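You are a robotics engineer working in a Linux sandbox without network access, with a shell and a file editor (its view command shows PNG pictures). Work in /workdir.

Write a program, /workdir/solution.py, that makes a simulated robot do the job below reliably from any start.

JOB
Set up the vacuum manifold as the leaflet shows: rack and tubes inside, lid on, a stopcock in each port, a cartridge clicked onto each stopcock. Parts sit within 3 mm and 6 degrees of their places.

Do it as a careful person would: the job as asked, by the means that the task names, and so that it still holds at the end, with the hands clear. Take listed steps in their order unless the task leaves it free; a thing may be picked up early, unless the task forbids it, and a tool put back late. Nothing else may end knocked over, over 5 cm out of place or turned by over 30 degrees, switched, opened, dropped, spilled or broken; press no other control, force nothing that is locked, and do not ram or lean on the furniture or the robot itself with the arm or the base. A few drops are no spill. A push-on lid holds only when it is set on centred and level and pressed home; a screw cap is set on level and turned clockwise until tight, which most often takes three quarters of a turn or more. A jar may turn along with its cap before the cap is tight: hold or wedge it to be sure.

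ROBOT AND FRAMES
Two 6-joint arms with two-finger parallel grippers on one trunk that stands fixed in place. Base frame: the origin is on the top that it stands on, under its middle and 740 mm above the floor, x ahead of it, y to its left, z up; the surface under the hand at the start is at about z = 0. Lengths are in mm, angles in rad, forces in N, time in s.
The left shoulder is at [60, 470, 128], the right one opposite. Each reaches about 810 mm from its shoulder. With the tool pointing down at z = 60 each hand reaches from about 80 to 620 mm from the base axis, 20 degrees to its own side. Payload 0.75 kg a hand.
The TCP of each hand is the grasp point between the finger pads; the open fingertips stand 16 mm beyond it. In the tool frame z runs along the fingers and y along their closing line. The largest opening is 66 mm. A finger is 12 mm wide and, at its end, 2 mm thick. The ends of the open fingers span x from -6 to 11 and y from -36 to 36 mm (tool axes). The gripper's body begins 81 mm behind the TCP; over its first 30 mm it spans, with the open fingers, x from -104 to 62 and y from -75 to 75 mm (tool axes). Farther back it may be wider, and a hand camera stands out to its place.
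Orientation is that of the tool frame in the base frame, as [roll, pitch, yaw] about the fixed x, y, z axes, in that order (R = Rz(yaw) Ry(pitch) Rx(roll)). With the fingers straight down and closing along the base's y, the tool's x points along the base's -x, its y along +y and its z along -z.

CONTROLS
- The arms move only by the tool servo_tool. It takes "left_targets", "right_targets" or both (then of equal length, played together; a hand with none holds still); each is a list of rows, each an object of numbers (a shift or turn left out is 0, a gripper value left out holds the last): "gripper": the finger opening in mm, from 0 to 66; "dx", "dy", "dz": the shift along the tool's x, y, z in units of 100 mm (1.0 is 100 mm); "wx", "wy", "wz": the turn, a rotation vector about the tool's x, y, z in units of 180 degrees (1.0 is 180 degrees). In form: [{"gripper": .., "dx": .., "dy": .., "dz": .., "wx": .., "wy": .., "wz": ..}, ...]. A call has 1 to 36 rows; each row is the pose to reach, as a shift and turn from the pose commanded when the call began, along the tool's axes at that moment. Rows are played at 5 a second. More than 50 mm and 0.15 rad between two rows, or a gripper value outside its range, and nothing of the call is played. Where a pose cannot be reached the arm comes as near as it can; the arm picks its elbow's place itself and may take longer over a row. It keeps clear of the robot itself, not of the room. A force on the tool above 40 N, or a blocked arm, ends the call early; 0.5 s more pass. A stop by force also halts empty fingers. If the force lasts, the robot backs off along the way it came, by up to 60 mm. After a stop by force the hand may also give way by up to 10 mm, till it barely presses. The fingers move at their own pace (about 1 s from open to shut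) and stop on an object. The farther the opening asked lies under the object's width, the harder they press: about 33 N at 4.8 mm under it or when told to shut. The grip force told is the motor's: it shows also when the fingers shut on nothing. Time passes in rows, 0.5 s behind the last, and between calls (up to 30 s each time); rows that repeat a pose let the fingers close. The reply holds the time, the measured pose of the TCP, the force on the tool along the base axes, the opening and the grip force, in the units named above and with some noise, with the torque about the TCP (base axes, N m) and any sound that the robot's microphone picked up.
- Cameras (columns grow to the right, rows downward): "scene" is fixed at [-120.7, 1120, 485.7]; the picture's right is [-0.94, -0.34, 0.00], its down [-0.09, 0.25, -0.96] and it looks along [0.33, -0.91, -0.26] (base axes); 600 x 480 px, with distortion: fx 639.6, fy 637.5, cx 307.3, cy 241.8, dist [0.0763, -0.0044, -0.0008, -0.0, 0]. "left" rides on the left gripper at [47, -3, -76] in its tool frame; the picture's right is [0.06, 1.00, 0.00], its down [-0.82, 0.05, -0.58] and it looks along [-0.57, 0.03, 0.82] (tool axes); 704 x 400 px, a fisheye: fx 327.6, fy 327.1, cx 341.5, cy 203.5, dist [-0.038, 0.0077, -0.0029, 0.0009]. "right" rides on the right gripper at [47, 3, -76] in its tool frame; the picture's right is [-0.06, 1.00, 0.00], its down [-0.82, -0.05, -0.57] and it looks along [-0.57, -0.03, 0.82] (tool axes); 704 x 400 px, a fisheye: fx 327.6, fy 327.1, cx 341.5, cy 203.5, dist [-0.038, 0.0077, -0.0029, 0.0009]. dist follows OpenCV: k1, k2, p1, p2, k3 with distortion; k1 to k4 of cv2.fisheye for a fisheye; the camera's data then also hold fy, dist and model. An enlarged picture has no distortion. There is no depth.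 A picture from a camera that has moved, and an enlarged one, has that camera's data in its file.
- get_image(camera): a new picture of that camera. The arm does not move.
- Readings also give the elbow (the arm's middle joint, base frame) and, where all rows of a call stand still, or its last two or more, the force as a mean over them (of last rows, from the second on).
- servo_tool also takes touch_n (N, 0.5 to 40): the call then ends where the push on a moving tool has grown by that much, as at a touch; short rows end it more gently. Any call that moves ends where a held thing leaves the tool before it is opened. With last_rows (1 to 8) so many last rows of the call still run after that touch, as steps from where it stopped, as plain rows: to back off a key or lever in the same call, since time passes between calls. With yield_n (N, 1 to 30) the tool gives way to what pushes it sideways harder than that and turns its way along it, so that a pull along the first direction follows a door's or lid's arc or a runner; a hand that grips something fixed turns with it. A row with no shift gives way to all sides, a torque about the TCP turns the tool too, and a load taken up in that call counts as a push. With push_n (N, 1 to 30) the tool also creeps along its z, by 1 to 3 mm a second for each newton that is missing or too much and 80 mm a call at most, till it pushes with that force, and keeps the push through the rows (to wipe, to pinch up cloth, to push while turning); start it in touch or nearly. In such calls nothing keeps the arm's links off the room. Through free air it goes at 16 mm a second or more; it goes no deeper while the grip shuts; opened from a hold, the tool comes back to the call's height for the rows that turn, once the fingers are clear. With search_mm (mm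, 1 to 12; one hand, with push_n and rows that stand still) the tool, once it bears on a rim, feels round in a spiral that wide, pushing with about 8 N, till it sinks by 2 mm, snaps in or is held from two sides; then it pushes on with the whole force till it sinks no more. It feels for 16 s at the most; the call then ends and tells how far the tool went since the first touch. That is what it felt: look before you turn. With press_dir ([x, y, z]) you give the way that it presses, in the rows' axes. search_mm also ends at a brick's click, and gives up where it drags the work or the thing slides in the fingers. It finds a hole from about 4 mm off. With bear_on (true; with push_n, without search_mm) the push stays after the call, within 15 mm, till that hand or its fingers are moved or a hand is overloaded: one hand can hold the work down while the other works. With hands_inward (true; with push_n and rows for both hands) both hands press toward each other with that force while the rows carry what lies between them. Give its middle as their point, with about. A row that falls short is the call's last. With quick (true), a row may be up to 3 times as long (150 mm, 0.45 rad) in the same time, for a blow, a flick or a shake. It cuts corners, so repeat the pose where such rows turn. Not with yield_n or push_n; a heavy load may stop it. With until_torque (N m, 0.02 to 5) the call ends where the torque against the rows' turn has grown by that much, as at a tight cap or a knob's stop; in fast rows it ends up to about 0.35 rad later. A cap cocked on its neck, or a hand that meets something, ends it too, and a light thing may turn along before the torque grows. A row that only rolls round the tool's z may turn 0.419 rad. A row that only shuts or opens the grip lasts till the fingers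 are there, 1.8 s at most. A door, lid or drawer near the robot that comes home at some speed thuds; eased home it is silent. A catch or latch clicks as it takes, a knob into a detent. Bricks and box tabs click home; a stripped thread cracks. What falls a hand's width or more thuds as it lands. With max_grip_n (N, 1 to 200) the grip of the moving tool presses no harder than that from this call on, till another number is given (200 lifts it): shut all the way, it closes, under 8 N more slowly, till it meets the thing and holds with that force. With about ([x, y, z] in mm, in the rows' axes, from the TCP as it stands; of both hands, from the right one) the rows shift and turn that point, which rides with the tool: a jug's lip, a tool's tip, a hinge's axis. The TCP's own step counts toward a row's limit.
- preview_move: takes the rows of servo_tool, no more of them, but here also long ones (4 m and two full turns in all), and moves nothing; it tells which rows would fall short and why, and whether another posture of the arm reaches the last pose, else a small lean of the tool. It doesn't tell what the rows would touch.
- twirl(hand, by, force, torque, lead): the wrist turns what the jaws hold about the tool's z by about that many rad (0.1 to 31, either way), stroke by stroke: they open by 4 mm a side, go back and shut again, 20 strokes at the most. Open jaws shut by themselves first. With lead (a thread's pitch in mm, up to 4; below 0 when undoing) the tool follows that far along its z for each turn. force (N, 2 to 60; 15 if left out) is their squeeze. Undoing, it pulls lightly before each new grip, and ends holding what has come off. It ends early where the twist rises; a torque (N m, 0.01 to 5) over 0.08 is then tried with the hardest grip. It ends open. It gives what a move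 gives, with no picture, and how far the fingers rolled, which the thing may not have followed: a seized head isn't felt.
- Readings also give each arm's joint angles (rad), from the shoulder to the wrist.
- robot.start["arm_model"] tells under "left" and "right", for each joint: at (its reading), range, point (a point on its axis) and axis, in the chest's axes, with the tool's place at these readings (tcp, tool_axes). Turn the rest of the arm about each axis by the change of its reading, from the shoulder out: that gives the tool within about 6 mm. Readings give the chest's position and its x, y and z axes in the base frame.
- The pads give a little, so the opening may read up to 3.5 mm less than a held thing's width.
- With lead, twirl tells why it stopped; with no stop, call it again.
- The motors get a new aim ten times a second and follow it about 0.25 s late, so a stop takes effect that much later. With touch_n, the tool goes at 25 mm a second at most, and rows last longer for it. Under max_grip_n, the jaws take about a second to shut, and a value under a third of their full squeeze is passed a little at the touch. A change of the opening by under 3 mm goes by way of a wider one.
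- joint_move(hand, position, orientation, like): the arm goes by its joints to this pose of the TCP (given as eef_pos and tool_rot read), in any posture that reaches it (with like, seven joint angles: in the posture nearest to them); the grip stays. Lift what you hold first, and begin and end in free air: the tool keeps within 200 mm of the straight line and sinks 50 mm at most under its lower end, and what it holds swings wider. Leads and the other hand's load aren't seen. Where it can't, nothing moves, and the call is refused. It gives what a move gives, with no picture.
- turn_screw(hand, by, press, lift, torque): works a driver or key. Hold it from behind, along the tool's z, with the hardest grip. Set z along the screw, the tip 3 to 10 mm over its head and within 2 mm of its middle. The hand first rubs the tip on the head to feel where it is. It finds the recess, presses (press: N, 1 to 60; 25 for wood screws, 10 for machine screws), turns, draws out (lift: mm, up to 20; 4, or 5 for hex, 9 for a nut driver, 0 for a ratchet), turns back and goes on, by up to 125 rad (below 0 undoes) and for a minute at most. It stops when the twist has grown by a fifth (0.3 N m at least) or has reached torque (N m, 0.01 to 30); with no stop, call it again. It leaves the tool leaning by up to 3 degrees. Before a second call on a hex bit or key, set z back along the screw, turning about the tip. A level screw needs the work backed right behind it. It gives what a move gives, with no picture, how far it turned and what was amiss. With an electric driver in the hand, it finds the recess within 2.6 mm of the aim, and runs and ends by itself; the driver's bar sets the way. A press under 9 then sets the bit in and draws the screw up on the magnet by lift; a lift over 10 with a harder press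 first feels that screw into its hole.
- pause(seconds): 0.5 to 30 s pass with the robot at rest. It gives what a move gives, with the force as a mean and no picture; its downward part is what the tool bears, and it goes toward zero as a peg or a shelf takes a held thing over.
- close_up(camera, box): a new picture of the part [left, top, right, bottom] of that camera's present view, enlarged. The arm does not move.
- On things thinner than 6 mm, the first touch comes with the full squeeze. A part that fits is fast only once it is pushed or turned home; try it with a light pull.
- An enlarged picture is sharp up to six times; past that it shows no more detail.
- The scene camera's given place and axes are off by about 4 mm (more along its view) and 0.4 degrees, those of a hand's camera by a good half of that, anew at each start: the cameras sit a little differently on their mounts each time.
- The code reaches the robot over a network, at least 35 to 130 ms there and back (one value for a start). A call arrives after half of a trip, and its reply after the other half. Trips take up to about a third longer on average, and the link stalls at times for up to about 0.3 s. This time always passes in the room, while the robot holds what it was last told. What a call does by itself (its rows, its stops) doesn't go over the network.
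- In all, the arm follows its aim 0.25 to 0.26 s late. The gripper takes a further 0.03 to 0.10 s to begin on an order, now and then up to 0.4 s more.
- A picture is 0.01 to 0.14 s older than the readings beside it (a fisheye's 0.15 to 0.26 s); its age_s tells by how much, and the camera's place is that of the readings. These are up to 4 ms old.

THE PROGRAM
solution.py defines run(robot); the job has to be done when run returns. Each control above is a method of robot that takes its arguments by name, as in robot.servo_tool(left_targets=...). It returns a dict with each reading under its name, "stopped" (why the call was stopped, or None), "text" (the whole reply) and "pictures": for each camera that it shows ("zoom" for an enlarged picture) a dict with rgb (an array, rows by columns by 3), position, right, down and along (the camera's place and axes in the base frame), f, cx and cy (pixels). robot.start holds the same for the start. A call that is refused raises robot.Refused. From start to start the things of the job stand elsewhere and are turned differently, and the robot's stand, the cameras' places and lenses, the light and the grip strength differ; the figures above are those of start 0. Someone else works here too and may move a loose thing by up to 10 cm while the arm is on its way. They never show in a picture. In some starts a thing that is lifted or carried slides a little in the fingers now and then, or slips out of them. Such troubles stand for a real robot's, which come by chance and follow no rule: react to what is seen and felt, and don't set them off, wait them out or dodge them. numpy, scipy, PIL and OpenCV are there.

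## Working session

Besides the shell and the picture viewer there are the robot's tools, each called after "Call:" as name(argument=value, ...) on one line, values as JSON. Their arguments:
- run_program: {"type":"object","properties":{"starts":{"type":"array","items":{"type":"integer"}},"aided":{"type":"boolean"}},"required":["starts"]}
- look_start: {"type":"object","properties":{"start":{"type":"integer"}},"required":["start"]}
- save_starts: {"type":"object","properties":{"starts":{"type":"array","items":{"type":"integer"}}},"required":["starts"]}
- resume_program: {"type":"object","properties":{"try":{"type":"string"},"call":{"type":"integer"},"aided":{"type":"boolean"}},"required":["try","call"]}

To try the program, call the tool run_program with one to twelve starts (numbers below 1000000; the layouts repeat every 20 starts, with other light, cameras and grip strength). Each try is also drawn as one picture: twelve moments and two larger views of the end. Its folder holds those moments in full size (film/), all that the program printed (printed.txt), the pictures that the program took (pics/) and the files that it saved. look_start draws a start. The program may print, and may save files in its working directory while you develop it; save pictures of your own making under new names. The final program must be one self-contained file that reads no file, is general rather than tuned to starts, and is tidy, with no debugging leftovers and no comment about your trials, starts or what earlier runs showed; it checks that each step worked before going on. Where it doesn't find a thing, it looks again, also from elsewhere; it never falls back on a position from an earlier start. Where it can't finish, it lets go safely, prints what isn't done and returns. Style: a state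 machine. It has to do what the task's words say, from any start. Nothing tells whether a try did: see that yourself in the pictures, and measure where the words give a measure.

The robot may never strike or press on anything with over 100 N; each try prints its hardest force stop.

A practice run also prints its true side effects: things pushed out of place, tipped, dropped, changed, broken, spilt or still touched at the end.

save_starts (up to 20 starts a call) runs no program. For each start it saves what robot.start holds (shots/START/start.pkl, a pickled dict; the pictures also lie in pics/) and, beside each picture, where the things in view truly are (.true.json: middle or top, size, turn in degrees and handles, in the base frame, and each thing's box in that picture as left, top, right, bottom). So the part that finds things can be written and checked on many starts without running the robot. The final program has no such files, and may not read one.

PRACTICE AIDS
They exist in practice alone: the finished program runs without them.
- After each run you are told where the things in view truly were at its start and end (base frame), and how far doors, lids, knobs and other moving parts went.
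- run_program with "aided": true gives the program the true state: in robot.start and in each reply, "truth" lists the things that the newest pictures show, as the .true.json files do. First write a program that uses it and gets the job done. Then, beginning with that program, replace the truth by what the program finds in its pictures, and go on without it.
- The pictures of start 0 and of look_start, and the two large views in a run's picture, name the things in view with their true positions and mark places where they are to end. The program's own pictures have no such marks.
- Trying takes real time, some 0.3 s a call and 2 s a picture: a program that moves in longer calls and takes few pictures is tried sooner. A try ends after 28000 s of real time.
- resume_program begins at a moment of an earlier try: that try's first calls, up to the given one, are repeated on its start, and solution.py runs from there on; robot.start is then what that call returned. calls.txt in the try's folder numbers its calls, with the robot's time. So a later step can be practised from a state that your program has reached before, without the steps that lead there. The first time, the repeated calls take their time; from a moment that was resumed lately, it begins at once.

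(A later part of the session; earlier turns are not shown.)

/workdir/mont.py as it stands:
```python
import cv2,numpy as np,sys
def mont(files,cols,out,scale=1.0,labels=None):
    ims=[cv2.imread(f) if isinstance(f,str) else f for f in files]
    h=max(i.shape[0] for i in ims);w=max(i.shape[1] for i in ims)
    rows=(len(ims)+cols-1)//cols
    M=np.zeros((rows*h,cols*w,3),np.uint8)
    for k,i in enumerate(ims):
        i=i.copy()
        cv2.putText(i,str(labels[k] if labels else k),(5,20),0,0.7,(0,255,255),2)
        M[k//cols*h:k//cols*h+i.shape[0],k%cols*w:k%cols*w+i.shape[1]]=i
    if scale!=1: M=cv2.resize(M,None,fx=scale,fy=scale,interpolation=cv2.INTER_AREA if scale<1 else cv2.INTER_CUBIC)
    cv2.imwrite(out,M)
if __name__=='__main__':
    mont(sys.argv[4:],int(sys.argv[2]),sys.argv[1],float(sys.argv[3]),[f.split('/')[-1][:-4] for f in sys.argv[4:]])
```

View /workdir/v/b.png

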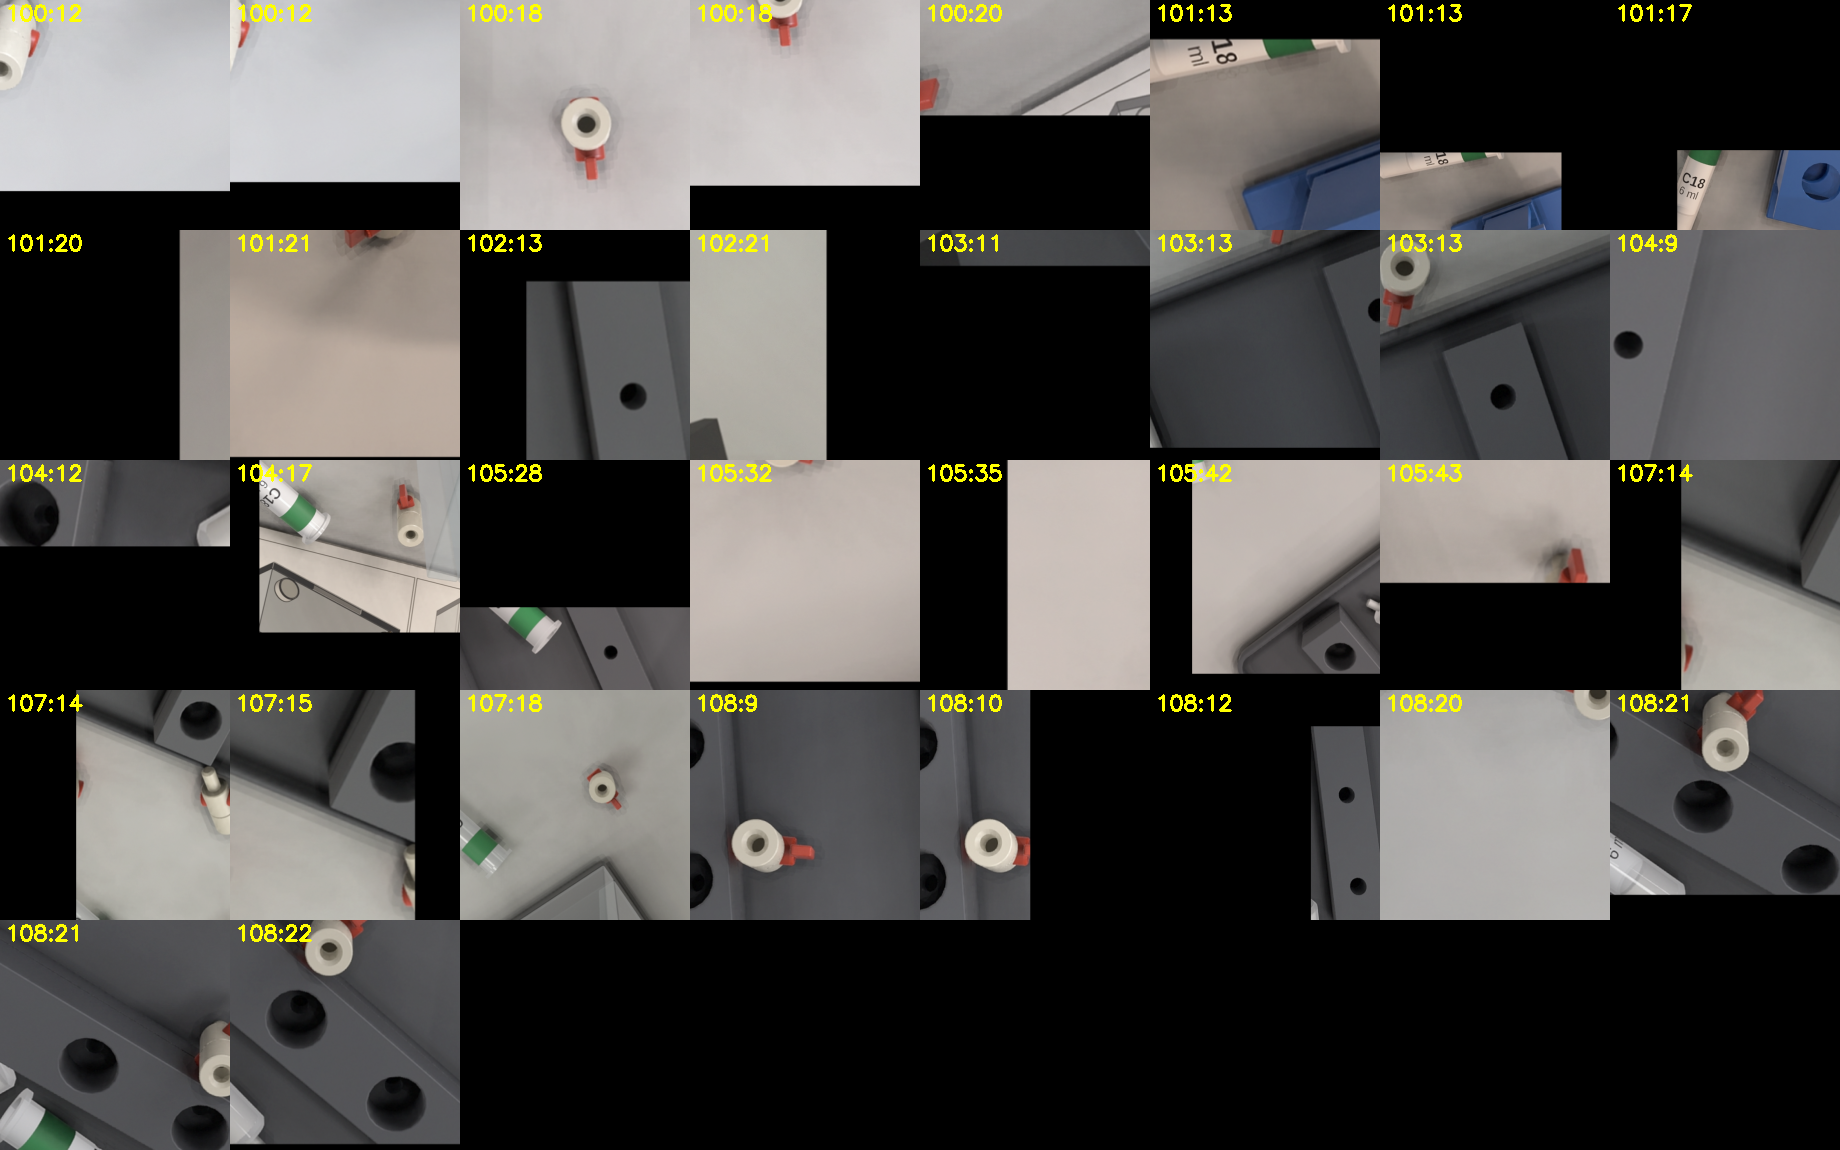

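View /workdir/v/a.png

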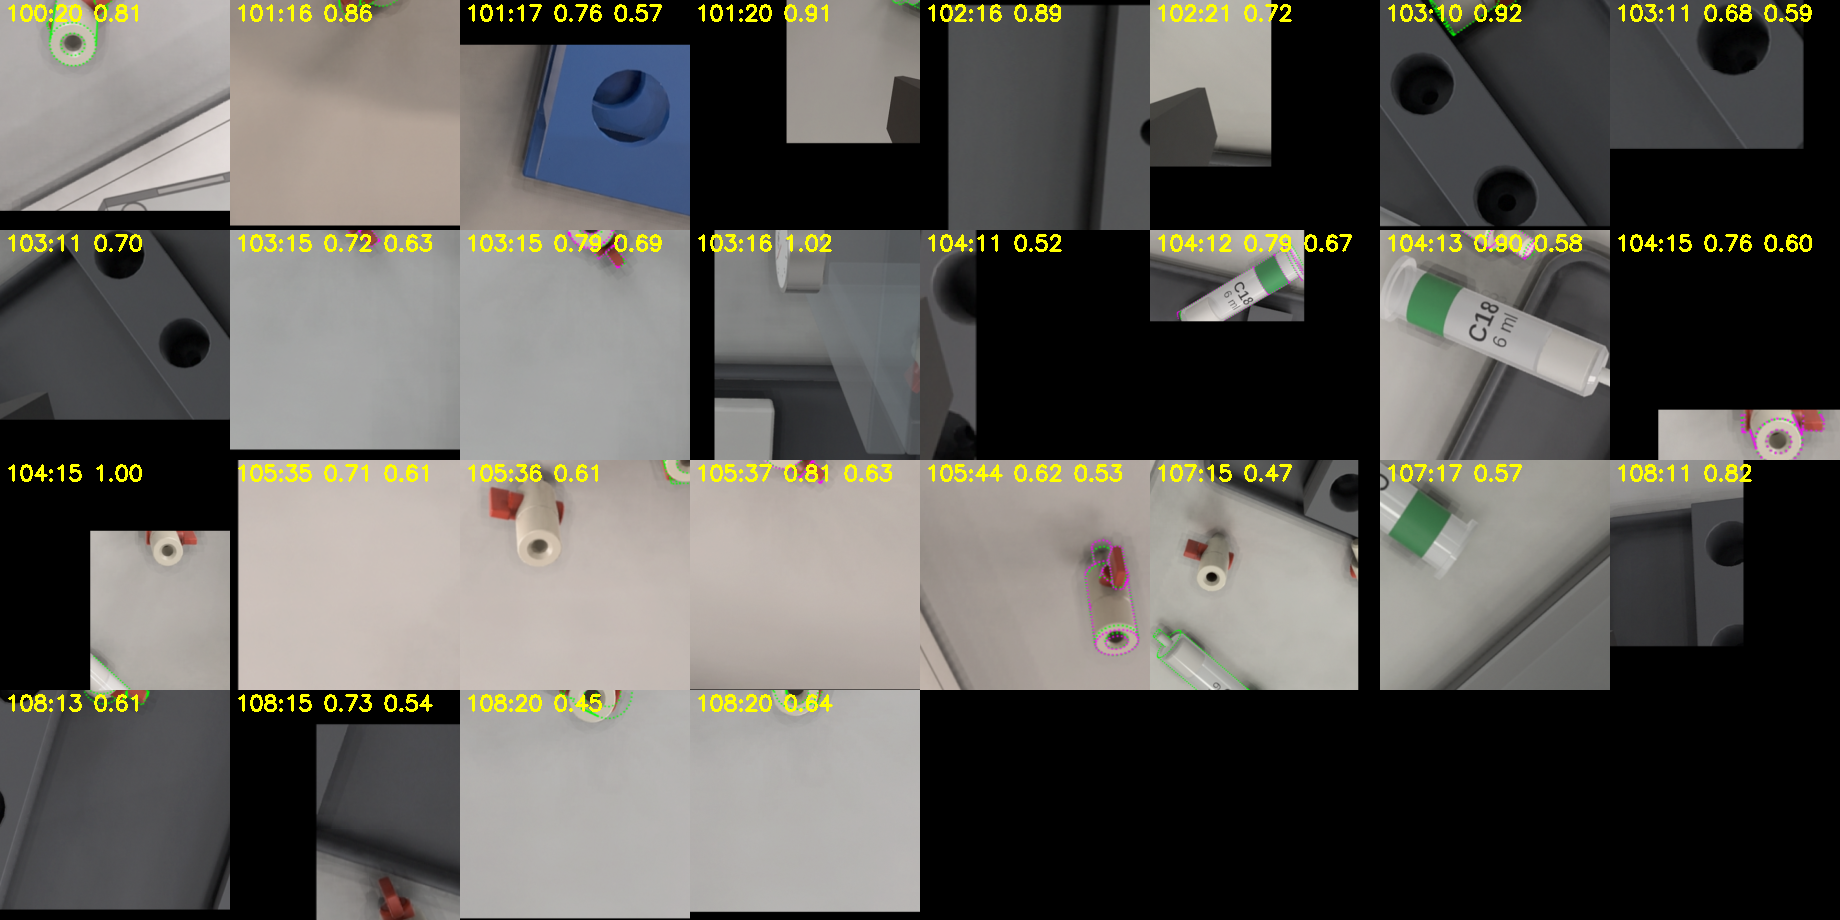

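```bash
cd /workdir; ls; wc -l src/*.py; cat harness.py; cat solution.py; cat sub.py; cat dv.py
```

```text
__pycache__
alltrue.py
an1.py
an2.py
an3.py
an4.py
an5.py
an6.py
an7.py
an8.py
an9.py
bun.py
bun2.py
calib1.pkl
collect.py
dry.py
dv.py
gather.py
harness.py
idsA.pkl
idsB.pkl
idsee.py
idset.py
idtest.py
lib.py
m1.py
m2.py
m3.py
m4.py
m5.py
meas.py
mont.py
orth.py
pics
replay.py
runs
see.py
shots
solution.py
src
src_bak1
src_bak2
start0
sub.py
t1.py
t10.py
t11.py
t12.py
t13.py
t14.py
t15.py
t16.py
t17.py
t18.py
t19.py
t2.py
t20.py
t21.py
t3.py
t4.py
t5.py
t6.py
t7.py
t8.py
t9.py
v
views.pkl
vis.py
worlds
  220 src/a_geo.py
  123 src/b_mod.py
  157 src/c_vis.py
  101 src/d_filter.py
  167 src/e_arm.py
  312 src/f_world.py
   97 src/g_plan.py
  102 src/h_eye.py
  219 src/i_grasp.py
  362 src/j_job.py
 1860 total
from dv import *
import dv,traceback
real_print=print
class Spy:
    verbose=False
    def __init__(s,robot,log,n=0): s.r=robot;s.start=robot.start;s.n=n;s.log=log;s.t=0;s.last=robot.start
    def __getattr__(s,k):
        f=getattr(s.r,k)
        if not callable(f) or k=='Refused': return f
        def call(**kw):
            r=f(**kw);s.n+=1;s.t=r.get('time_s',s.t);s.last=r
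            if r.get('stopped'): s.log('    STOP '+str(r['stopped'])[:150])
            if k=='servo_tool':
                side='left' if 'left_targets' in kw else 'right';s.log(f"      {s.n} {len(kw[side+'_targets'])}r f{r1(r[side+'_contact_force'])} z{r[side+'_eef_pos'][2]}") if s.verbose else None
            odd=[l for l in r['text'].splitlines() if l.strip() and not l.startswith(('left','right','chest','time'))]
            if odd and k!='close_up': s.log(f'    TEXT {s.n} '+' | '.join(odd)[:200])
            if k=='close_up' and 'truth' in r: pickle.dump(r['truth'],open(f'st/t{Recorder.me.n:03d}.pkl','wb'))
            return r
        return call
_track=World.track
def track(self,pic,th,*a,**k):
    self.lastfit=None;r=_track(self,pic,th,*a,**k);f=self.lastfit;self.lastfit=None
    if r is not None and f and hasattr(Recorder,'me'): Recorder.me.notes.append(f"{th.kind[:5] if ' ' not in th.kind else th.kind[0]+'T'}{'*'*isinstance(th.parent,Arm)}{'+' if r else '-'}{f.matched*10:.0f}"+('' if r else f'(c{f.colour:.1f}l{f.least:.1f}s{f.surprise:.0f})'))
    return r
_locate=World.locate
def locate(self,*a,**k):
    f=_locate(self,*a,**k);self.lastfit=max(f,self.lastfit,key=lambda f:f.merit) if getattr(self,'lastfit',None) else f;return f
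World.track=track;World.locate=locate
_adopt=World.adopt
def adopt(self,pic,kind,f):
    _adopt(self,pic,kind,f)
    if hasattr(Recorder,'me'): Recorder.me.notes.append(f'NEW:{kind[:5]}{f.matched*100:.0f}')
World.adopt=adopt
def r1(v): return '('+' '.join(f'{x:.1f}' for x in v)+')'
def drive(robot,resume=None,stop=lambda job,name:False,hook=None):
    out=open('log.txt','w',buffering=1);log=lambda s:real_print(s,file=out);spy=Spy(robot,log);dv.print=lambda s:log('!! '+s)
    if resume: job,name,spy.n=restore(resume,spy);state=getattr(job,name)
    if not resume: job=Job(spy);state=job.begin
    rec=Recorder(job);rec.notes=[];job.log=None
    if hook: state=hook(job,spy,log) or state
    while state:
        name=state.__name__;rec.save(f'c{spy.n:04d}',(job,name,spy.n));n0,p0=spy.n,rec.n;rec.notes.clear()
        if stop(job,name): break
        if name=='choose' and not resume and not hasattr(rec,'found'):
            rec.found=1;pickle.dump([(t.kind,t.pose) for t in job.world.things],open('world.pkl','wb'));log('FOUND '+str([len(job.world.all(k)) for k in COUNTS]))
        def wrapped(state=state):
            try: return state()
            except (Trouble,robot.Refused): raise
            except Exception: log(traceback.format_exc());raise
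        wrapped.__name__=name;cpu=time.process_time()
        try: state=job.step(wrapped)
        except Exception: real_print(traceback.format_exc()[-400:]);state=None
        m=job.move;o=f'c{n0} p{p0} {spy.t:.0f}s {name} '
        if m and name=='choose': o+=f'== {m.part.kind} at {r1(m.part.middle)} {m.arm.side} cost {m.cost:.1f} tilt {np.arccos(-m.grip[2,2])/DEG:.0f} seat {r1(m.seat.local[:3,3])}{"" if m.seat.final else " RELAY"} '
        if m and name in('approach','close_in','grasp','lift'): 
            d=between(inverse(m.grip),m.part.seen_from(m.arm)[0]);o+=f'{r1(d[:3])}{r1(d[3:]/DEG)} gap {m.arm.gap:.1f} '
        if m and name in('carry','align','insert','right','lay','press','release','check'): d=job.astray();o+=f'{r1(d[:3])}{r1(d[3:]/DEG)} '
        if time.process_time()-cpu>5: o+=f'cpu{time.process_time()-cpu:.0f} '
        log(o+' '.join(rec.notes))
    rec.save('end',job)
    real_print('cpu',round(time.process_time()),[len(job.seated(k)) for k in SEATS],'troubles',sum(v for k,v in job.count.items() if k[0]=='trouble'))
    return job,spy
import sys; sys.path.insert(0,'/workdir')
from harness import *
def run(robot):
    drive(robot)
def sub(f,*pairs):
    f=f if '/' in f or f.endswith('.py') else __import__('glob').glob(f'/workdir/src/{f}_*.py')[0]
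    s=open(f).read()
    for a,b in zip(pairs[::2],pairs[1::2]):
        assert s.count(a)==1,(f,a,s.count(a))
        s=s.replace(a,b)
    open(f,'w').write(s)
import json,pickle,glob,sys,time
for _f in sorted(glob.glob('/workdir/src/[a-y]_*.py')): exec(compile(open(_f).read(),_f,'exec'))
from mont import mont
import lib
np.set_printoptions(precision=2,suppress=True,linewidth=200)
def load(f):
    p=json.load(open(f[:-4]+'.json'));p['rgb']=cv2.imread(f)[...,::-1].copy();return p
def edger(solids,pic,px=5):
    return lambda M: outline(solids,inverse(M)[:3,3],max(px*norm(M[:3,3])/pic.f,.3))
def overlay(rgb,pic,items,k=1.,crop=False,gamma=1):
    img=(255*(rgb[...,::-1]/255.)**gamma).astype(np.uint8);img=cv2.resize(img,None,fx=k,fy=k,interpolation=cv2.INTER_CUBIC if k>1 else cv2.INTER_AREA);al=[]
    for it in items:
        solids,M=it[:2];col=it[2] if len(it)>2 else (0,255,0)
        P=outline(solids,inverse(M)[:3,3],max(5*norm(M[:3,3])/pic.f/k,.2))[0];u=pic.pixels(carry(M,P));u=(u[pic.shows(u)]+.5)*k-.5;al.append(u)
        for p in u: cv2.circle(img,(int(p[0]*16),int(p[1]*16)),10,col,-1,cv2.LINE_AA,4)
    if crop and len(np.concatenate(al)):
        u=np.concatenate(al);a=np.maximum(u.min(0)-25,0).astype(int);b=(u.max(0)+25).astype(int);img=img[a[1]:b[1],a[0]:b[0]]
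    return img
def shape(make,p0,views,iters=4,prior=.05,verbose=False):
    "views: dicts pic,M,S,(M0),(args); joint refinement of shape parameters"
    from scipy.spatial import cKDTree
    p=np.array(p0,float)
    for it in range(iters):
        A=np.eye(len(p))*prior;b=prior*(np.array(p0)-p)
        for v in views:
            pic=v['pic'];mk=lambda p:make(*p,**v.get('args',{}));sol=mk(p);M0=v.get('M0',v['M'])
            F=Fit(pic,edger(sol,pic),v['M'],M0,v['S'],(6,3,2))
            if not F.count: continue
            M=v['M']=F.M;v['fit']=F;eye=inverse(M)[:3,3]
            P,T,S,C=edger(sol,pic)(M);Q=carry(M,P);at=pic.pixels(Q);k=pic.shows(at);P,T,S,C,Q,at=P[k],T[k],S[k],C[k],Q[k],at[k]
            al=unit(pic.pixels(carry(M,P+.1*T))-at);n=al[:,::-1]*[-1,1];n*=np.sign(((pic.pixels(carry(M,P+.1*S))-at)*n).sum(1))[:,None]
            off,st=Fit.peaks(pic,at,al,n,C,8);sg=3 if it<iters-2 else 1.5;w=st/(1+(off/sg)**2)**2;j=w.argmax(1);r=np.arange(len(P));w=w[r,j];e=off[r,j]
            sl=np.c_[n,-(n*Q[:,:2]).sum(1)/Q[:,2]]*pic.f/Q[:,2:];J=np.c_[sl,np.cross(Q-M[:3,3],sl)];Js=[]
            def cloud(sol):
                E=[x for s in sol for x in s.edges(eye,.25)];return np.concatenate([x[0] for x in E]),np.concatenate([x[1] for x in E])
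            for i in range(len(p)):
                pp=p.copy();pp[i]+=.1;Pc,Tc=cloud(mk(pp));jj=cKDTree(Pc).query(P)[1];d=Pc[jj]-P;d-=(d*Tc[jj]).sum(1)[:,None]*Tc[jj];d[norm(d)>.4]=0;d[norm(d)<.006]=0
                Js.append(((d@M[:3,:3].T)*sl).sum(1)/.1)
            Js=np.array(Js).T;W=w*.15;Si=np.linalg.inv(v['S']);Hi=np.linalg.inv((J.T*W)@J+Si);B=(Js.T*W)@J
            A+=(Js.T*W)@Js-B@Hi@B.T;b+=(Js.T*W)@e-B@Hi@((J.T*W)@e-Si@between(M0,M))
        p+=np.linalg.solve(A,b)
        if verbose: print(p)
    return p,np.sqrt(np.diag(np.linalg.inv(A)))
class Fake:
    def __init__(s,st): s.start=pickle.load(open(f'/workdir/shots/{st%20}/start.pkl','rb'))
COL={'tank':(0,255,0),'rack':(0,255,255),'lid':(0,0,255),'tube tray':(255,0,255),'parts tray':(255,255,0),'tube':(0,128,255),'stopcock':(255,0,0),'cartridge':(0,0,255),'leaflet':(0,200,0),'fingertips':(0,255,0)}
def draw(rgb,pic,w,k=1.,gamma=.8,only=None):
    img=(255*(rgb[...,::-1]/255.)**gamma).astype(np.uint8);img=cv2.resize(img,None,fx=k,fy=k,interpolation=cv2.INTER_CUBIC if k>1 else cv2.INTER_AREA)
    for t in w.things:
        M=t.seen_from(pic.arm.lens)[0]
        if M[2,3]<20 or (only and t.kind not in only) or w.share(pic,t.kind,M,t)==0: continue
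        P=w.edges(pic,t.kind,t)(M)[0];u=pic.pixels(carry(M,P));u=(u[pic.shows(u)]+.5)*k-.5
        for p in u[::1 if k>.8 else 2]: cv2.circle(img,(int(p[0]*16),int(p[1]*16)),10,COL[t.kind],-1,cv2.LINE_AA,4)
    return img
import copyreg,os
class Recorder:
    "dev only: saves the world before each picture is used, so that the vision can be replayed offline"
    def __init__(s,h,root=None):
        s.n=0;os.makedirs('st',exist_ok=True);s.root=root or h
        Recorder.me=s
    def save(s,name,obj):
        class P(pickle.Pickler):
            def persistent_id(self,o): return 'robot' if hasattr(o,'servo_tool') else None
        with open(f'st/{name}.pkl','wb') as f: P(f).dump(obj)
def restore(f,robot=None):
    class U(pickle.Unpickler):
        def persistent_load(self,i): return robot
    out=U(open(f,'rb')).load()
    for t in (out[0] if isinstance(out,tuple) else out).world.nodes:
        if isinstance(t,Arm) and not hasattr(t,'waves'): t.waves={}
        if isinstance(t,Thing): t.solids,t.box=SHAPES[t.kind],bounds(t.kind)
    return out
_develop=Arm.develop
def _dev(self,data):
    r=getattr(Recorder,'me',None)
    if r: r.save(f'p{r.n:03d}',(r.root,self));r.n+=1
    return _develop(self,data)
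Arm.develop=_dev
def shot(run,i):
    "the state just before picture i, and that picture"
    root,a=restore(f'/workdir/runs/{run}/st/p{i:03d}.pkl');p=load(sorted(glob.glob(f'/workdir/runs/{run}/pics/*zoom.png'))[i-len(glob.glob(f'/workdir/runs/{run}/st/p*.pkl'))])
    return root,a,p,a.develop(p)
```

```bash
cd /workdir; cat src/a_*.py src/b_*.py
```

```text
"""Sets up the vacuum manifold: rack, tubes, lid, stopcocks, cartridges, in that order.

Things are found by fitting the edges of simple solid models to hand-camera close-ups. One Kalman
filter holds their poses together with the arms' joint errors and the cameras' mounting errors.
A state machine (class Job) takes each part through look, grasp, carry, align, insert and check.
Lengths are in mm, angles in rad, forces in N.
"""
import itertools
from collections import Counter, namedtuple
from functools import lru_cache

import cv2
import numpy as np
from scipy.optimize import linear_sum_assignment
from scipy.sparse.csgraph import dijkstra

DEG = np.pi / 180
X, Y, Z = np.eye(3)
RANDOM = np.random.default_rng(0)


class Trouble(Exception):
    """A step did not work."""


# ---------------------------------------------------------------- poses (single or stacked)

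def norm(v):
    return np.linalg.norm(v, axis=-1)


def unit(v):
    v = np.asarray(v, float)
    return v / (norm(v)[..., None] + 1e-12)


def skew(v):
    return np.cross(np.eye(3), np.asarray(v, float)[..., None, :])


def pose(shift=(0, 0, 0), turn=(0, 0, 0)):
    """The pose with this origin and rotation vector."""
    shift, turn = np.broadcast_arrays(np.asarray(shift, float), np.asarray(turn, float))
    angle, k = norm(turn)[..., None, None], skew(unit(turn))
    T = np.zeros(shift.shape[:-1] + (4, 4))
    T[..., :3, :3] = np.eye(3) + np.sin(angle) * k + (1 - np.cos(angle)) * k @ k
    T[..., :3, 3], T[..., 3, 3] = shift, 1
    return T


def turned(axis, angle):
    return pose(turn=np.multiply.outer(angle, axis))


def inverse(T):
    return np.linalg.inv(T)


def carry(T, points):
    return np.asarray(points, float) @ np.swapaxes(T[..., :3, :3], -1, -2) + T[..., None, :3, 3]


def place(T, point):
    return T[..., :3, :3] @ np.asarray(point, float) + T[..., :3, 3]


def nudged(T, step):
    """T shifted by step[:3] and turned about its own origin by step[3:], both in the outer axes."""
    step = np.asarray(step, float)
    out = pose(turn=step[..., 3:]) @ T
    out[..., :3, 3] = T[..., :3, 3] + step[..., :3]
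    return out


def between(A, B):
    """The step that nudges A to B."""
    return np.r_[B[:3, 3] - A[:3, 3], cv2.Rodrigues(B[:3, :3] @ A[:3, :3].T)[0].ravel()]


def scatter(S, shape):
    return RANDOM.multivariate_normal(np.zeros(6), S, shape, check_valid='ignore')


def heading(v):
    return np.arctan2(v[..., 1], v[..., 0])


def grid(*axes):
    return np.array(list(itertools.product(*axes)), float)


def pointing(yaw, tilt):
    """The tool turned fingers down and back towards yaw; tilt > 0 swings the fingers that way."""
    return turned(Z, yaw) @ turned(Y, np.pi - np.asarray(tilt))


# ---------------------------------------------------------------- solids

PAINT = {  # brightness, red - green, yellow - blue: against the table top
    'white': (.25, 0, 0), 'metal': (.05, 0, 0), 'pale': (-.1, 0, 0), 'grey': (-.35, 0, 0), 'dark': (-1, 0, 0), 'hole': (-1.5, 0, 0),
    'blue': (-.4, -.25, -.5), 'green': (-.5, -.45, .1), 'red': (-.4, .65, .37), 'cream': (.05, .06, .17),
    'brass': (-.2, .25, .6)}


class Block:
    """A box in the frame `on`; with top = (x0, y0, x1, y1) it tapers to that rectangle."""

    def __init__(self, low, high, paint='dark', creases=True, top=None, on=np.eye(4)):
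        self.paint, self.creases = paint, creases
        ends = [(low[0], low[1], high[0], high[1]), top or (low[0], low[1], high[0], high[1])]
        c = carry(on, [[[(ends[k][2 * i], ends[k][2 * j + 1], (low[2], high[2])[k]) for k in (0, 1)]
                        for j in (0, 1)] for i in (0, 1)])
        self.corners, self.size = c.reshape(-1, 3), max(np.subtract(high, low))
        faces = [np.take(c, side, axis) for axis in range(3) for side in (0, 1)]
        normals = unit([np.cross(f[1, 0] - f[0, 0], f[0, 1] - f[0, 0]) for f in faces])
        middles = np.array([f.mean((0, 1)) for f in faces])
        self.normals = normals * np.sign(((middles - self.corners.mean(0)) * normals).sum(1))[:, None]
        self.levels = (middles * self.normals).sum(1)
        self.rims = [(np.take(np.take(c, j, b), i, a), 2 * a + i, 2 * b + j)
                     for a, b in ((0, 1), (0, 2), (1, 2)) for i in (0, 1) for j in (0, 1)]

    def edges(self, eye, step):
        """Runs of (points, tangents, outward directions) on the edges that face the eye."""
        facing = self.normals @ eye > self.levels
        for (a, b), f, g in self.rims:
            if facing[f] != facing[g] or (facing[f] and self.creases):
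                n = int(norm(b - a) / step + .7)
                along = (np.arange(n)[:, None] + .5) / max(n, 1)
                yield a + along * (b - a), unit(b - a) + 0 * along, self.normals[f] + self.normals[g] + 0 * along

    def hit(self, eye, rays, shrink):
        """Where eye + t * ray enters the solid."""
        slope = self.normals @ rays.T + 1e-12
        t = (self.levels - shrink - self.normals @ eye)[:, None] / slope
        enter, leave = np.where(slope < 0, t, -np.inf).max(0), np.where(slope > 0, t, np.inf).min(0)
        return np.where((enter < leave) & (leave > 0), enter, np.inf)

    def distance(self, points):
        out = self.normals @ points.T - self.levels[:, None]
        out = np.maximum(out[0::2], out[1::2])
        return np.sqrt((np.maximum(out, 0) ** 2).sum(0)) + np.minimum(out.max(0), 0)


class Rod:
    """A cylinder from a to b; ends tells which of its two circles show as edges."""

    def __init__(self, a, b, radius, paint='dark', ends=(True, True)):
        self.a, self.b, self.radius, self.paint, self.ends = np.array(a, float), np.array(b, float), radius, paint, ends
        self.length, self.axis = norm(self.b - self.a), unit(self.b - self.a)
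        u = unit(np.cross(self.axis, Y if abs(self.axis[1]) < .9 else X))
        self.across = np.array([u, np.cross(self.axis, u)])
        self.corners = np.concatenate([end + radius * self.ring(8) for end in (self.a, self.b)])

    def ring(self, n):
        angle = (np.arange(n) + .5) * 2 * np.pi / n
        return np.c_[np.cos(angle), np.sin(angle)] @ self.across

    def edges(self, eye, step):
        ring, flat = self.ring(max(int(2 * np.pi * self.radius / step), 4)), self.length < .1
        for end, out, shows in zip((self.a, self.b), (-self.axis, self.axis), self.ends):
            if shows:
                seen = ring[((ring @ (eye - end) > self.radius) & (not flat)) | (out @ (eye - end) > 0)]
                yield end + self.radius * seen, np.cross(self.axis, seen), seen + out * (not flat)
        aside = (eye - self.a) @ self.across.T @ self.across
        if not flat and norm(aside) > self.radius:
            n, cos = int(self.length / step + .7), self.radius / norm(aside)
            along = (np.arange(n)[:, None] + .5) / max(n, 1)
            for side in (-1, 1):
                out = unit(aside) * cos + side * np.cross(self.axis, unit(aside)) * np.sqrt(1 - cos * cos)
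                yield self.a + self.radius * out + along * (self.b - self.a), self.axis + 0 * along, out + 0 * along

    def hit(self, eye, rays, shrink):
        start, aside, slope = self.across @ (eye - self.a), rays @ self.across.T, rays @ self.axis + 1e-12
        a, b = (aside * aside).sum(1) + 1e-12, aside @ start
        square = b * b - a * (start @ start - (self.radius - shrink) ** 2)
        root, inset = np.sqrt(np.maximum(square, 0)), min(shrink, self.length / 3)
        caps = (np.array([[inset], [self.length - inset]]) - self.axis @ (eye - self.a)) / slope
        enter, leave = np.maximum((-b - root) / a, caps.min(0)), np.minimum((-b + root) / a, caps.max(0))
        return np.where((square > 0) & (enter < leave) & (leave > 0), enter, np.inf)

    def distance(self, points):
        u, v, w = np.r_[self.across, [self.axis]] @ (points - self.a).T
        out, past = np.hypot(u, v) - self.radius, np.abs(w - self.length / 2) - self.length / 2
        return np.hypot(np.maximum(out, 0), np.maximum(past, 0)) + np.minimum(np.maximum(out, past), 0)


def slab(x, y, z0, z1, paint='dark', creases=True, at=(0, 0)):
    return Block((at[0] - x, at[1] - y, z0), (at[0] + x, at[1] + y, z1), paint, creases)


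def post(radius, z0, z1, paint='dark', ends=(True, True), at=(0, 0)):
    return Rod((*at, z0), (*at, z1), radius, paint, ends)


def disc(radius, z, paint='hole', at=(0, 0)):
    return post(radius, z - .02, z + .04, paint, (False, True), at)


def first_hit(solids, eye, points, shrink=0.):
    """How far along each sight line to the points the first opaque solid comes."""
    return np.min([s.hit(eye, points - eye, shrink) for s in solids if s.paint != 'glass'], 0)


def shade(solids, eye, points):
    """The colour along each sight line, paler for each pane of glass in front."""
    t, glass = np.array([s.hit(eye, points - eye, 0) for s in solids]), np.array([s.paint == 'glass' for s in solids])
    first, paints = t[~glass].min(0), np.array([PAINT[s.paint] for s in solids if s.paint != 'glass'])
    return paints[t[~glass].argmin(0)] * (np.isfinite(first) * .55 ** (t[glass] < first).sum(0))[:, None]


def outline(solids, eye, step):
    """Visible edge points with their tangents, outward directions and the colour step going inward."""
    points, tangents, out = (np.concatenate(column) for column in zip(*(run for s in solids for run in s.edges(eye, step))))
    side = unit(np.cross(tangents, points - eye))
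    side *= np.where((side * out).sum(1) < 0, -1, 1)[:, None]
    seen = first_hit(solids, eye, points, .1) > 1 - .15 / norm(points - eye)
    points, tangents, side = points[seen], tangents[seen], side[seen]
    contrast = np.subtract(*np.split(shade(solids, eye, np.r_[points - .3 * side, points + .3 * side]), 2))
    contrast[norm(contrast[:, 1:]) > .2, 0] = 0
    return points, tangents, side, contrast


# ---------------------------------------------------------------- the things (origins at bottom centre)

SLOTS = (-82, -52, -22, 22, 52, 82)
OPEN = 66
BARS = (19, 104)
LEAN = turned(X, 60 * DEG)  # the leaflet's


def tray(*bars):
    rims = [slab(2.3, 122.4, 2.6, 10.6, 'dark', False, (x, 0)) for x in (-161.7, 161.7)]
    rims += [slab(159.4, 2.3, 2.6, 10.6, 'dark', False, (0, y)) for y in (-120.1, 120.1)]
    return [slab(160.5, 119, 0, 4, 'dark', False), *rims, *bars]


def printed(left, bottom, width, height, paint, slant=0., depths=(0, .5)):
    """A patch on the leaflet."""
    shear = np.eye(4)
    shear[1, 0] = slant
    return Block((0, 0, depths[0]), (width, height, depths[1]), paint, False, on=LEAN @ pose((left, bottom, 0)) @ shear)


SHAPES = {
    'tank': [slab(112, 46, 3, 14.5, 'dark', False), slab(108, 42, 0, 3, 'dark', False),
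             *(slab(112, 5, 14.5, 121, 'glass', False, (0, y)) for y in (-41, 41)),
             *(slab(5, 36, 14.5, 121, 'glass', False, (x, 0)) for x in (-107, 107)),
             Rod((-86, -46, 30), (-86, -52, 30), 6.8, 'brass'), Rod((-86, -52, 30), (-86, -66, 30), 3.1, 'brass'),
             Rod((86, -46, 40), (86, -58, 40), 16.4, 'white'), Block((-42, -46.3, 4.5), (42, -46, 13), 'white', False)],
    'rack': [slab(99, 33, 0, 4, 'blue'), slab(99, 13.6, 4, 9.5, 'blue'), slab(99, 20, 50, 55, 'blue'),
             *(slab(2, 11.2, 9.5, 50, 'blue', at=(x, 0)) for x in (-97, 0, 97)), slab(7.8, 6.8, 55, 96, 'blue'),
             *(disc(8.5, z, 'blue', (x, 0)) for x in SLOTS for z in (9.5, 55))],
    'tube': [post(8, 0, 90, 'white'), disc(7, 90, 'white')],
    'lid': [slab(101, 35, 0, 8, 'white', False), slab(111.8, 45.8, 8, 16, 'white'), slab(7.6, 15.5, 16, 40, 'white'),
            *(post(7.75, 16, 29.7, 'metal', (False, True), (x, 0)) for x in SLOTS), *(disc(4.4, 29.7, 'pale', (x, 0)) for x in SLOTS)],
    'stopcock': [post(2.9, 0, 11, 'cream', (True, False)), post(6.2, 11, 36.9, 'cream'), disc(3.2, 36.9, 'pale'),
                 Rod((0, 7.5, 18), (0, -8.6, 18), 4, 'red'), Block((-1.4, -13.9, 12), (1.4, -8.6, 23.9), 'red', False)],
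    'cartridge': [post(2.15, 0, 8, 'white', (True, False)), post(7.8, 8, 54, 'white', (True, False)),
                  post(7.82, 54, 66, 'green'), post(7.8, 66, 72, 'white', (False, False)), post(10, 72, 74, 'white')],
    'tube tray': tray(*(slab(16, 90, 4, 36, at=(x, 0)) for x in BARS)),
    'parts tray': tray(slab(11, 112, 4, 18, at=(BARS[0], 0)), slab(13, 112, 4, 31, at=(BARS[1], 0)),
                       *(disc(r, z, 'hole', (x, y)) for r, z, x in zip((3.45, 8.4), (18, 31), BARS) for y in range(-95, 96, 38))),
    'leaflet': [printed(-210, 1, 420, 302, 'white', 0, (-3, 0)), printed(-198, 279, 268, 19, 'pale'), printed(109, 50, 92, 39, 'pale'),
                *(printed(x, y, 11, 22, 'dark') for x, y in ((-201, 249), (-97, 249), (6, 249), (109, 249), (-200, 114), (-97, 114))),
                *(printed(*patch, -.25) for patch in ((-198, 172, 93, 61, 'grey'), (-95, 172, 93, 61, 'pale'), (8, 172, 93, 61, 'pale'),
                                                      (111, 168, 93, 75, 'pale'), (-196, 31, 91, 60, 'pale'),
                                                      (-85, 27, 73, 48, 'pale'), (7, 38, 92, 62, 'grey')))],
}
SEATS = {  # in the leaflet's order: the owner, the places on it, how deep the part goes in
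    'rack': ('tank', [(0, 0, 14.5)], 106.5),
    'tube': ('rack', [(x, 0, 4) for x in SLOTS], 51),
    'lid': ('tank', [(0, 0, 114)], 7),
    'stopcock': ('lid', [(x, 0, 18.8) for x in SLOTS], 11),
    'cartridge': ('stopcock', [(0, 0, 28.7)], 8.2)}
STATIONS = {  # where a part can stand to be gripped anew
    'tube': ('tube tray', [(x, y, 4) for x in BARS for y in (-62, 0, 62)], 32),
    'stopcock': ('parts tray', [(BARS[0], y, 7) for y in range(-95, 96, 38)], 11),
    'cartridge': ('parts tray', [(BARS[1], y, 4) for y in range(-95, 96, 38)], 27)}
POLE = [post(50, 0, 115), Rod((-10, 0, 110), (-298, 0, 1000), 26)]


@lru_cache(None)
def bounds(kind):
    corners = np.concatenate([solid.corners for solid in SHAPES[kind]])
    return Block(corners.min(0), corners.max(0))


def fingers(gap, length, base, tip, end=16):
    """Both fingers in the tool frame, from their sections (x0, y0, x1, y1) beyond the jaw's face."""
    def section(corners, side):
        y0, y1 = sorted(side * (gap / 2 + y) for y in corners[1::2])
        return corners[0], y0, corners[2], y1
    return [Block((*section(base, side)[:2], 16 - length), (*section(base, side)[2:], end), 'dark', False, section(tip, side))
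            for side in (-1, 1)]


SHAPES['fingertips'] = fingers(OPEN, 20, (-9, 1.8, 11.7, 11.5), (-1.5, -.1, 8.4, 1.5))


def jaws(gap):
    """All of the hand that its camera has in view."""
    return fingers(gap, 62, (-26, 3.5, 22, 27), (-2, 0, 8.5, 2)) + fingers(gap, 80, (-45, 8, 26, 52), (-25, 5, 22, 36), -41)


# ---------------------------------------------------------------- an arm's kinematics (single or stacked)

SHOULDERS = {'left': (60, 470, 128), 'right': (60, -470, 128)}
LINKS = ((0, 0, 0), (0, 0, 0), (60, 0, 300), (0, 0, 300), (0, 0, 0), (0, 0, 0))
AXES = np.array([Z, Y, Y, Z, Y, Z])
HAND = 199.7
LOWEST = np.array([-2.9, -1.7, .42, -2.9, .25, -2.9])
HIGHEST = np.array([2.9, 1.15, 2.7, 2.9, 2.15, 2.9])


def frames(side, q):
    """The frame behind each joint, and last the tool's."""
    T, out = pose(SHOULDERS[side]), []
    for i, (link, axis) in enumerate(zip(LINKS, AXES)):
        T = T @ pose(link, np.multiply.outer(q[..., i], axis))
        out.append(T)
    return np.array(out + [T @ pose(HAND * Z)])


def jacobian(side, q):
    F = frames(side, q)
    axes = np.einsum('nij,nj->ni', F[:6, :3, :3], AXES)
    return np.c_[np.cross(axes, F[6, :3, 3] - F[:6, :3, 3]), axes].T


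def joints(side, T):
    """The elbow-up joint angles for a tool pose; beyond its length the arm is stretched out."""
    wrist = place(T, -HAND * Z) - SHOULDERS[side]
    upper, fore, bend = norm(LINKS[2]), norm(LINKS[3]), np.arctan2(LINKS[2][0], LINKS[2][2])
    cos = (norm(wrist) ** 2 - upper ** 2 - fore ** 2) / (2 * upper * fore)
    elbow = np.arccos(np.clip(cos, -1, 1))
    lean = np.arctan2(norm(wrist[..., :2]), wrist[..., 2]) - np.arctan2(fore * np.sin(elbow), upper + fore * cos)
    M = turned(Y, -lean - elbow) @ turned(Z, -heading(wrist)) @ T
    return np.stack([heading(wrist), lean - bend, elbow + bend, heading(M[..., 2]),
                     np.arccos(np.clip(M[..., 2, 2], -1, 1)), np.arctan2(M[..., 2, 1], -M[..., 2, 0])], -1)


def within(q):
    return ((q > LOWEST) & (q < HIGHEST)).all(-1)
```

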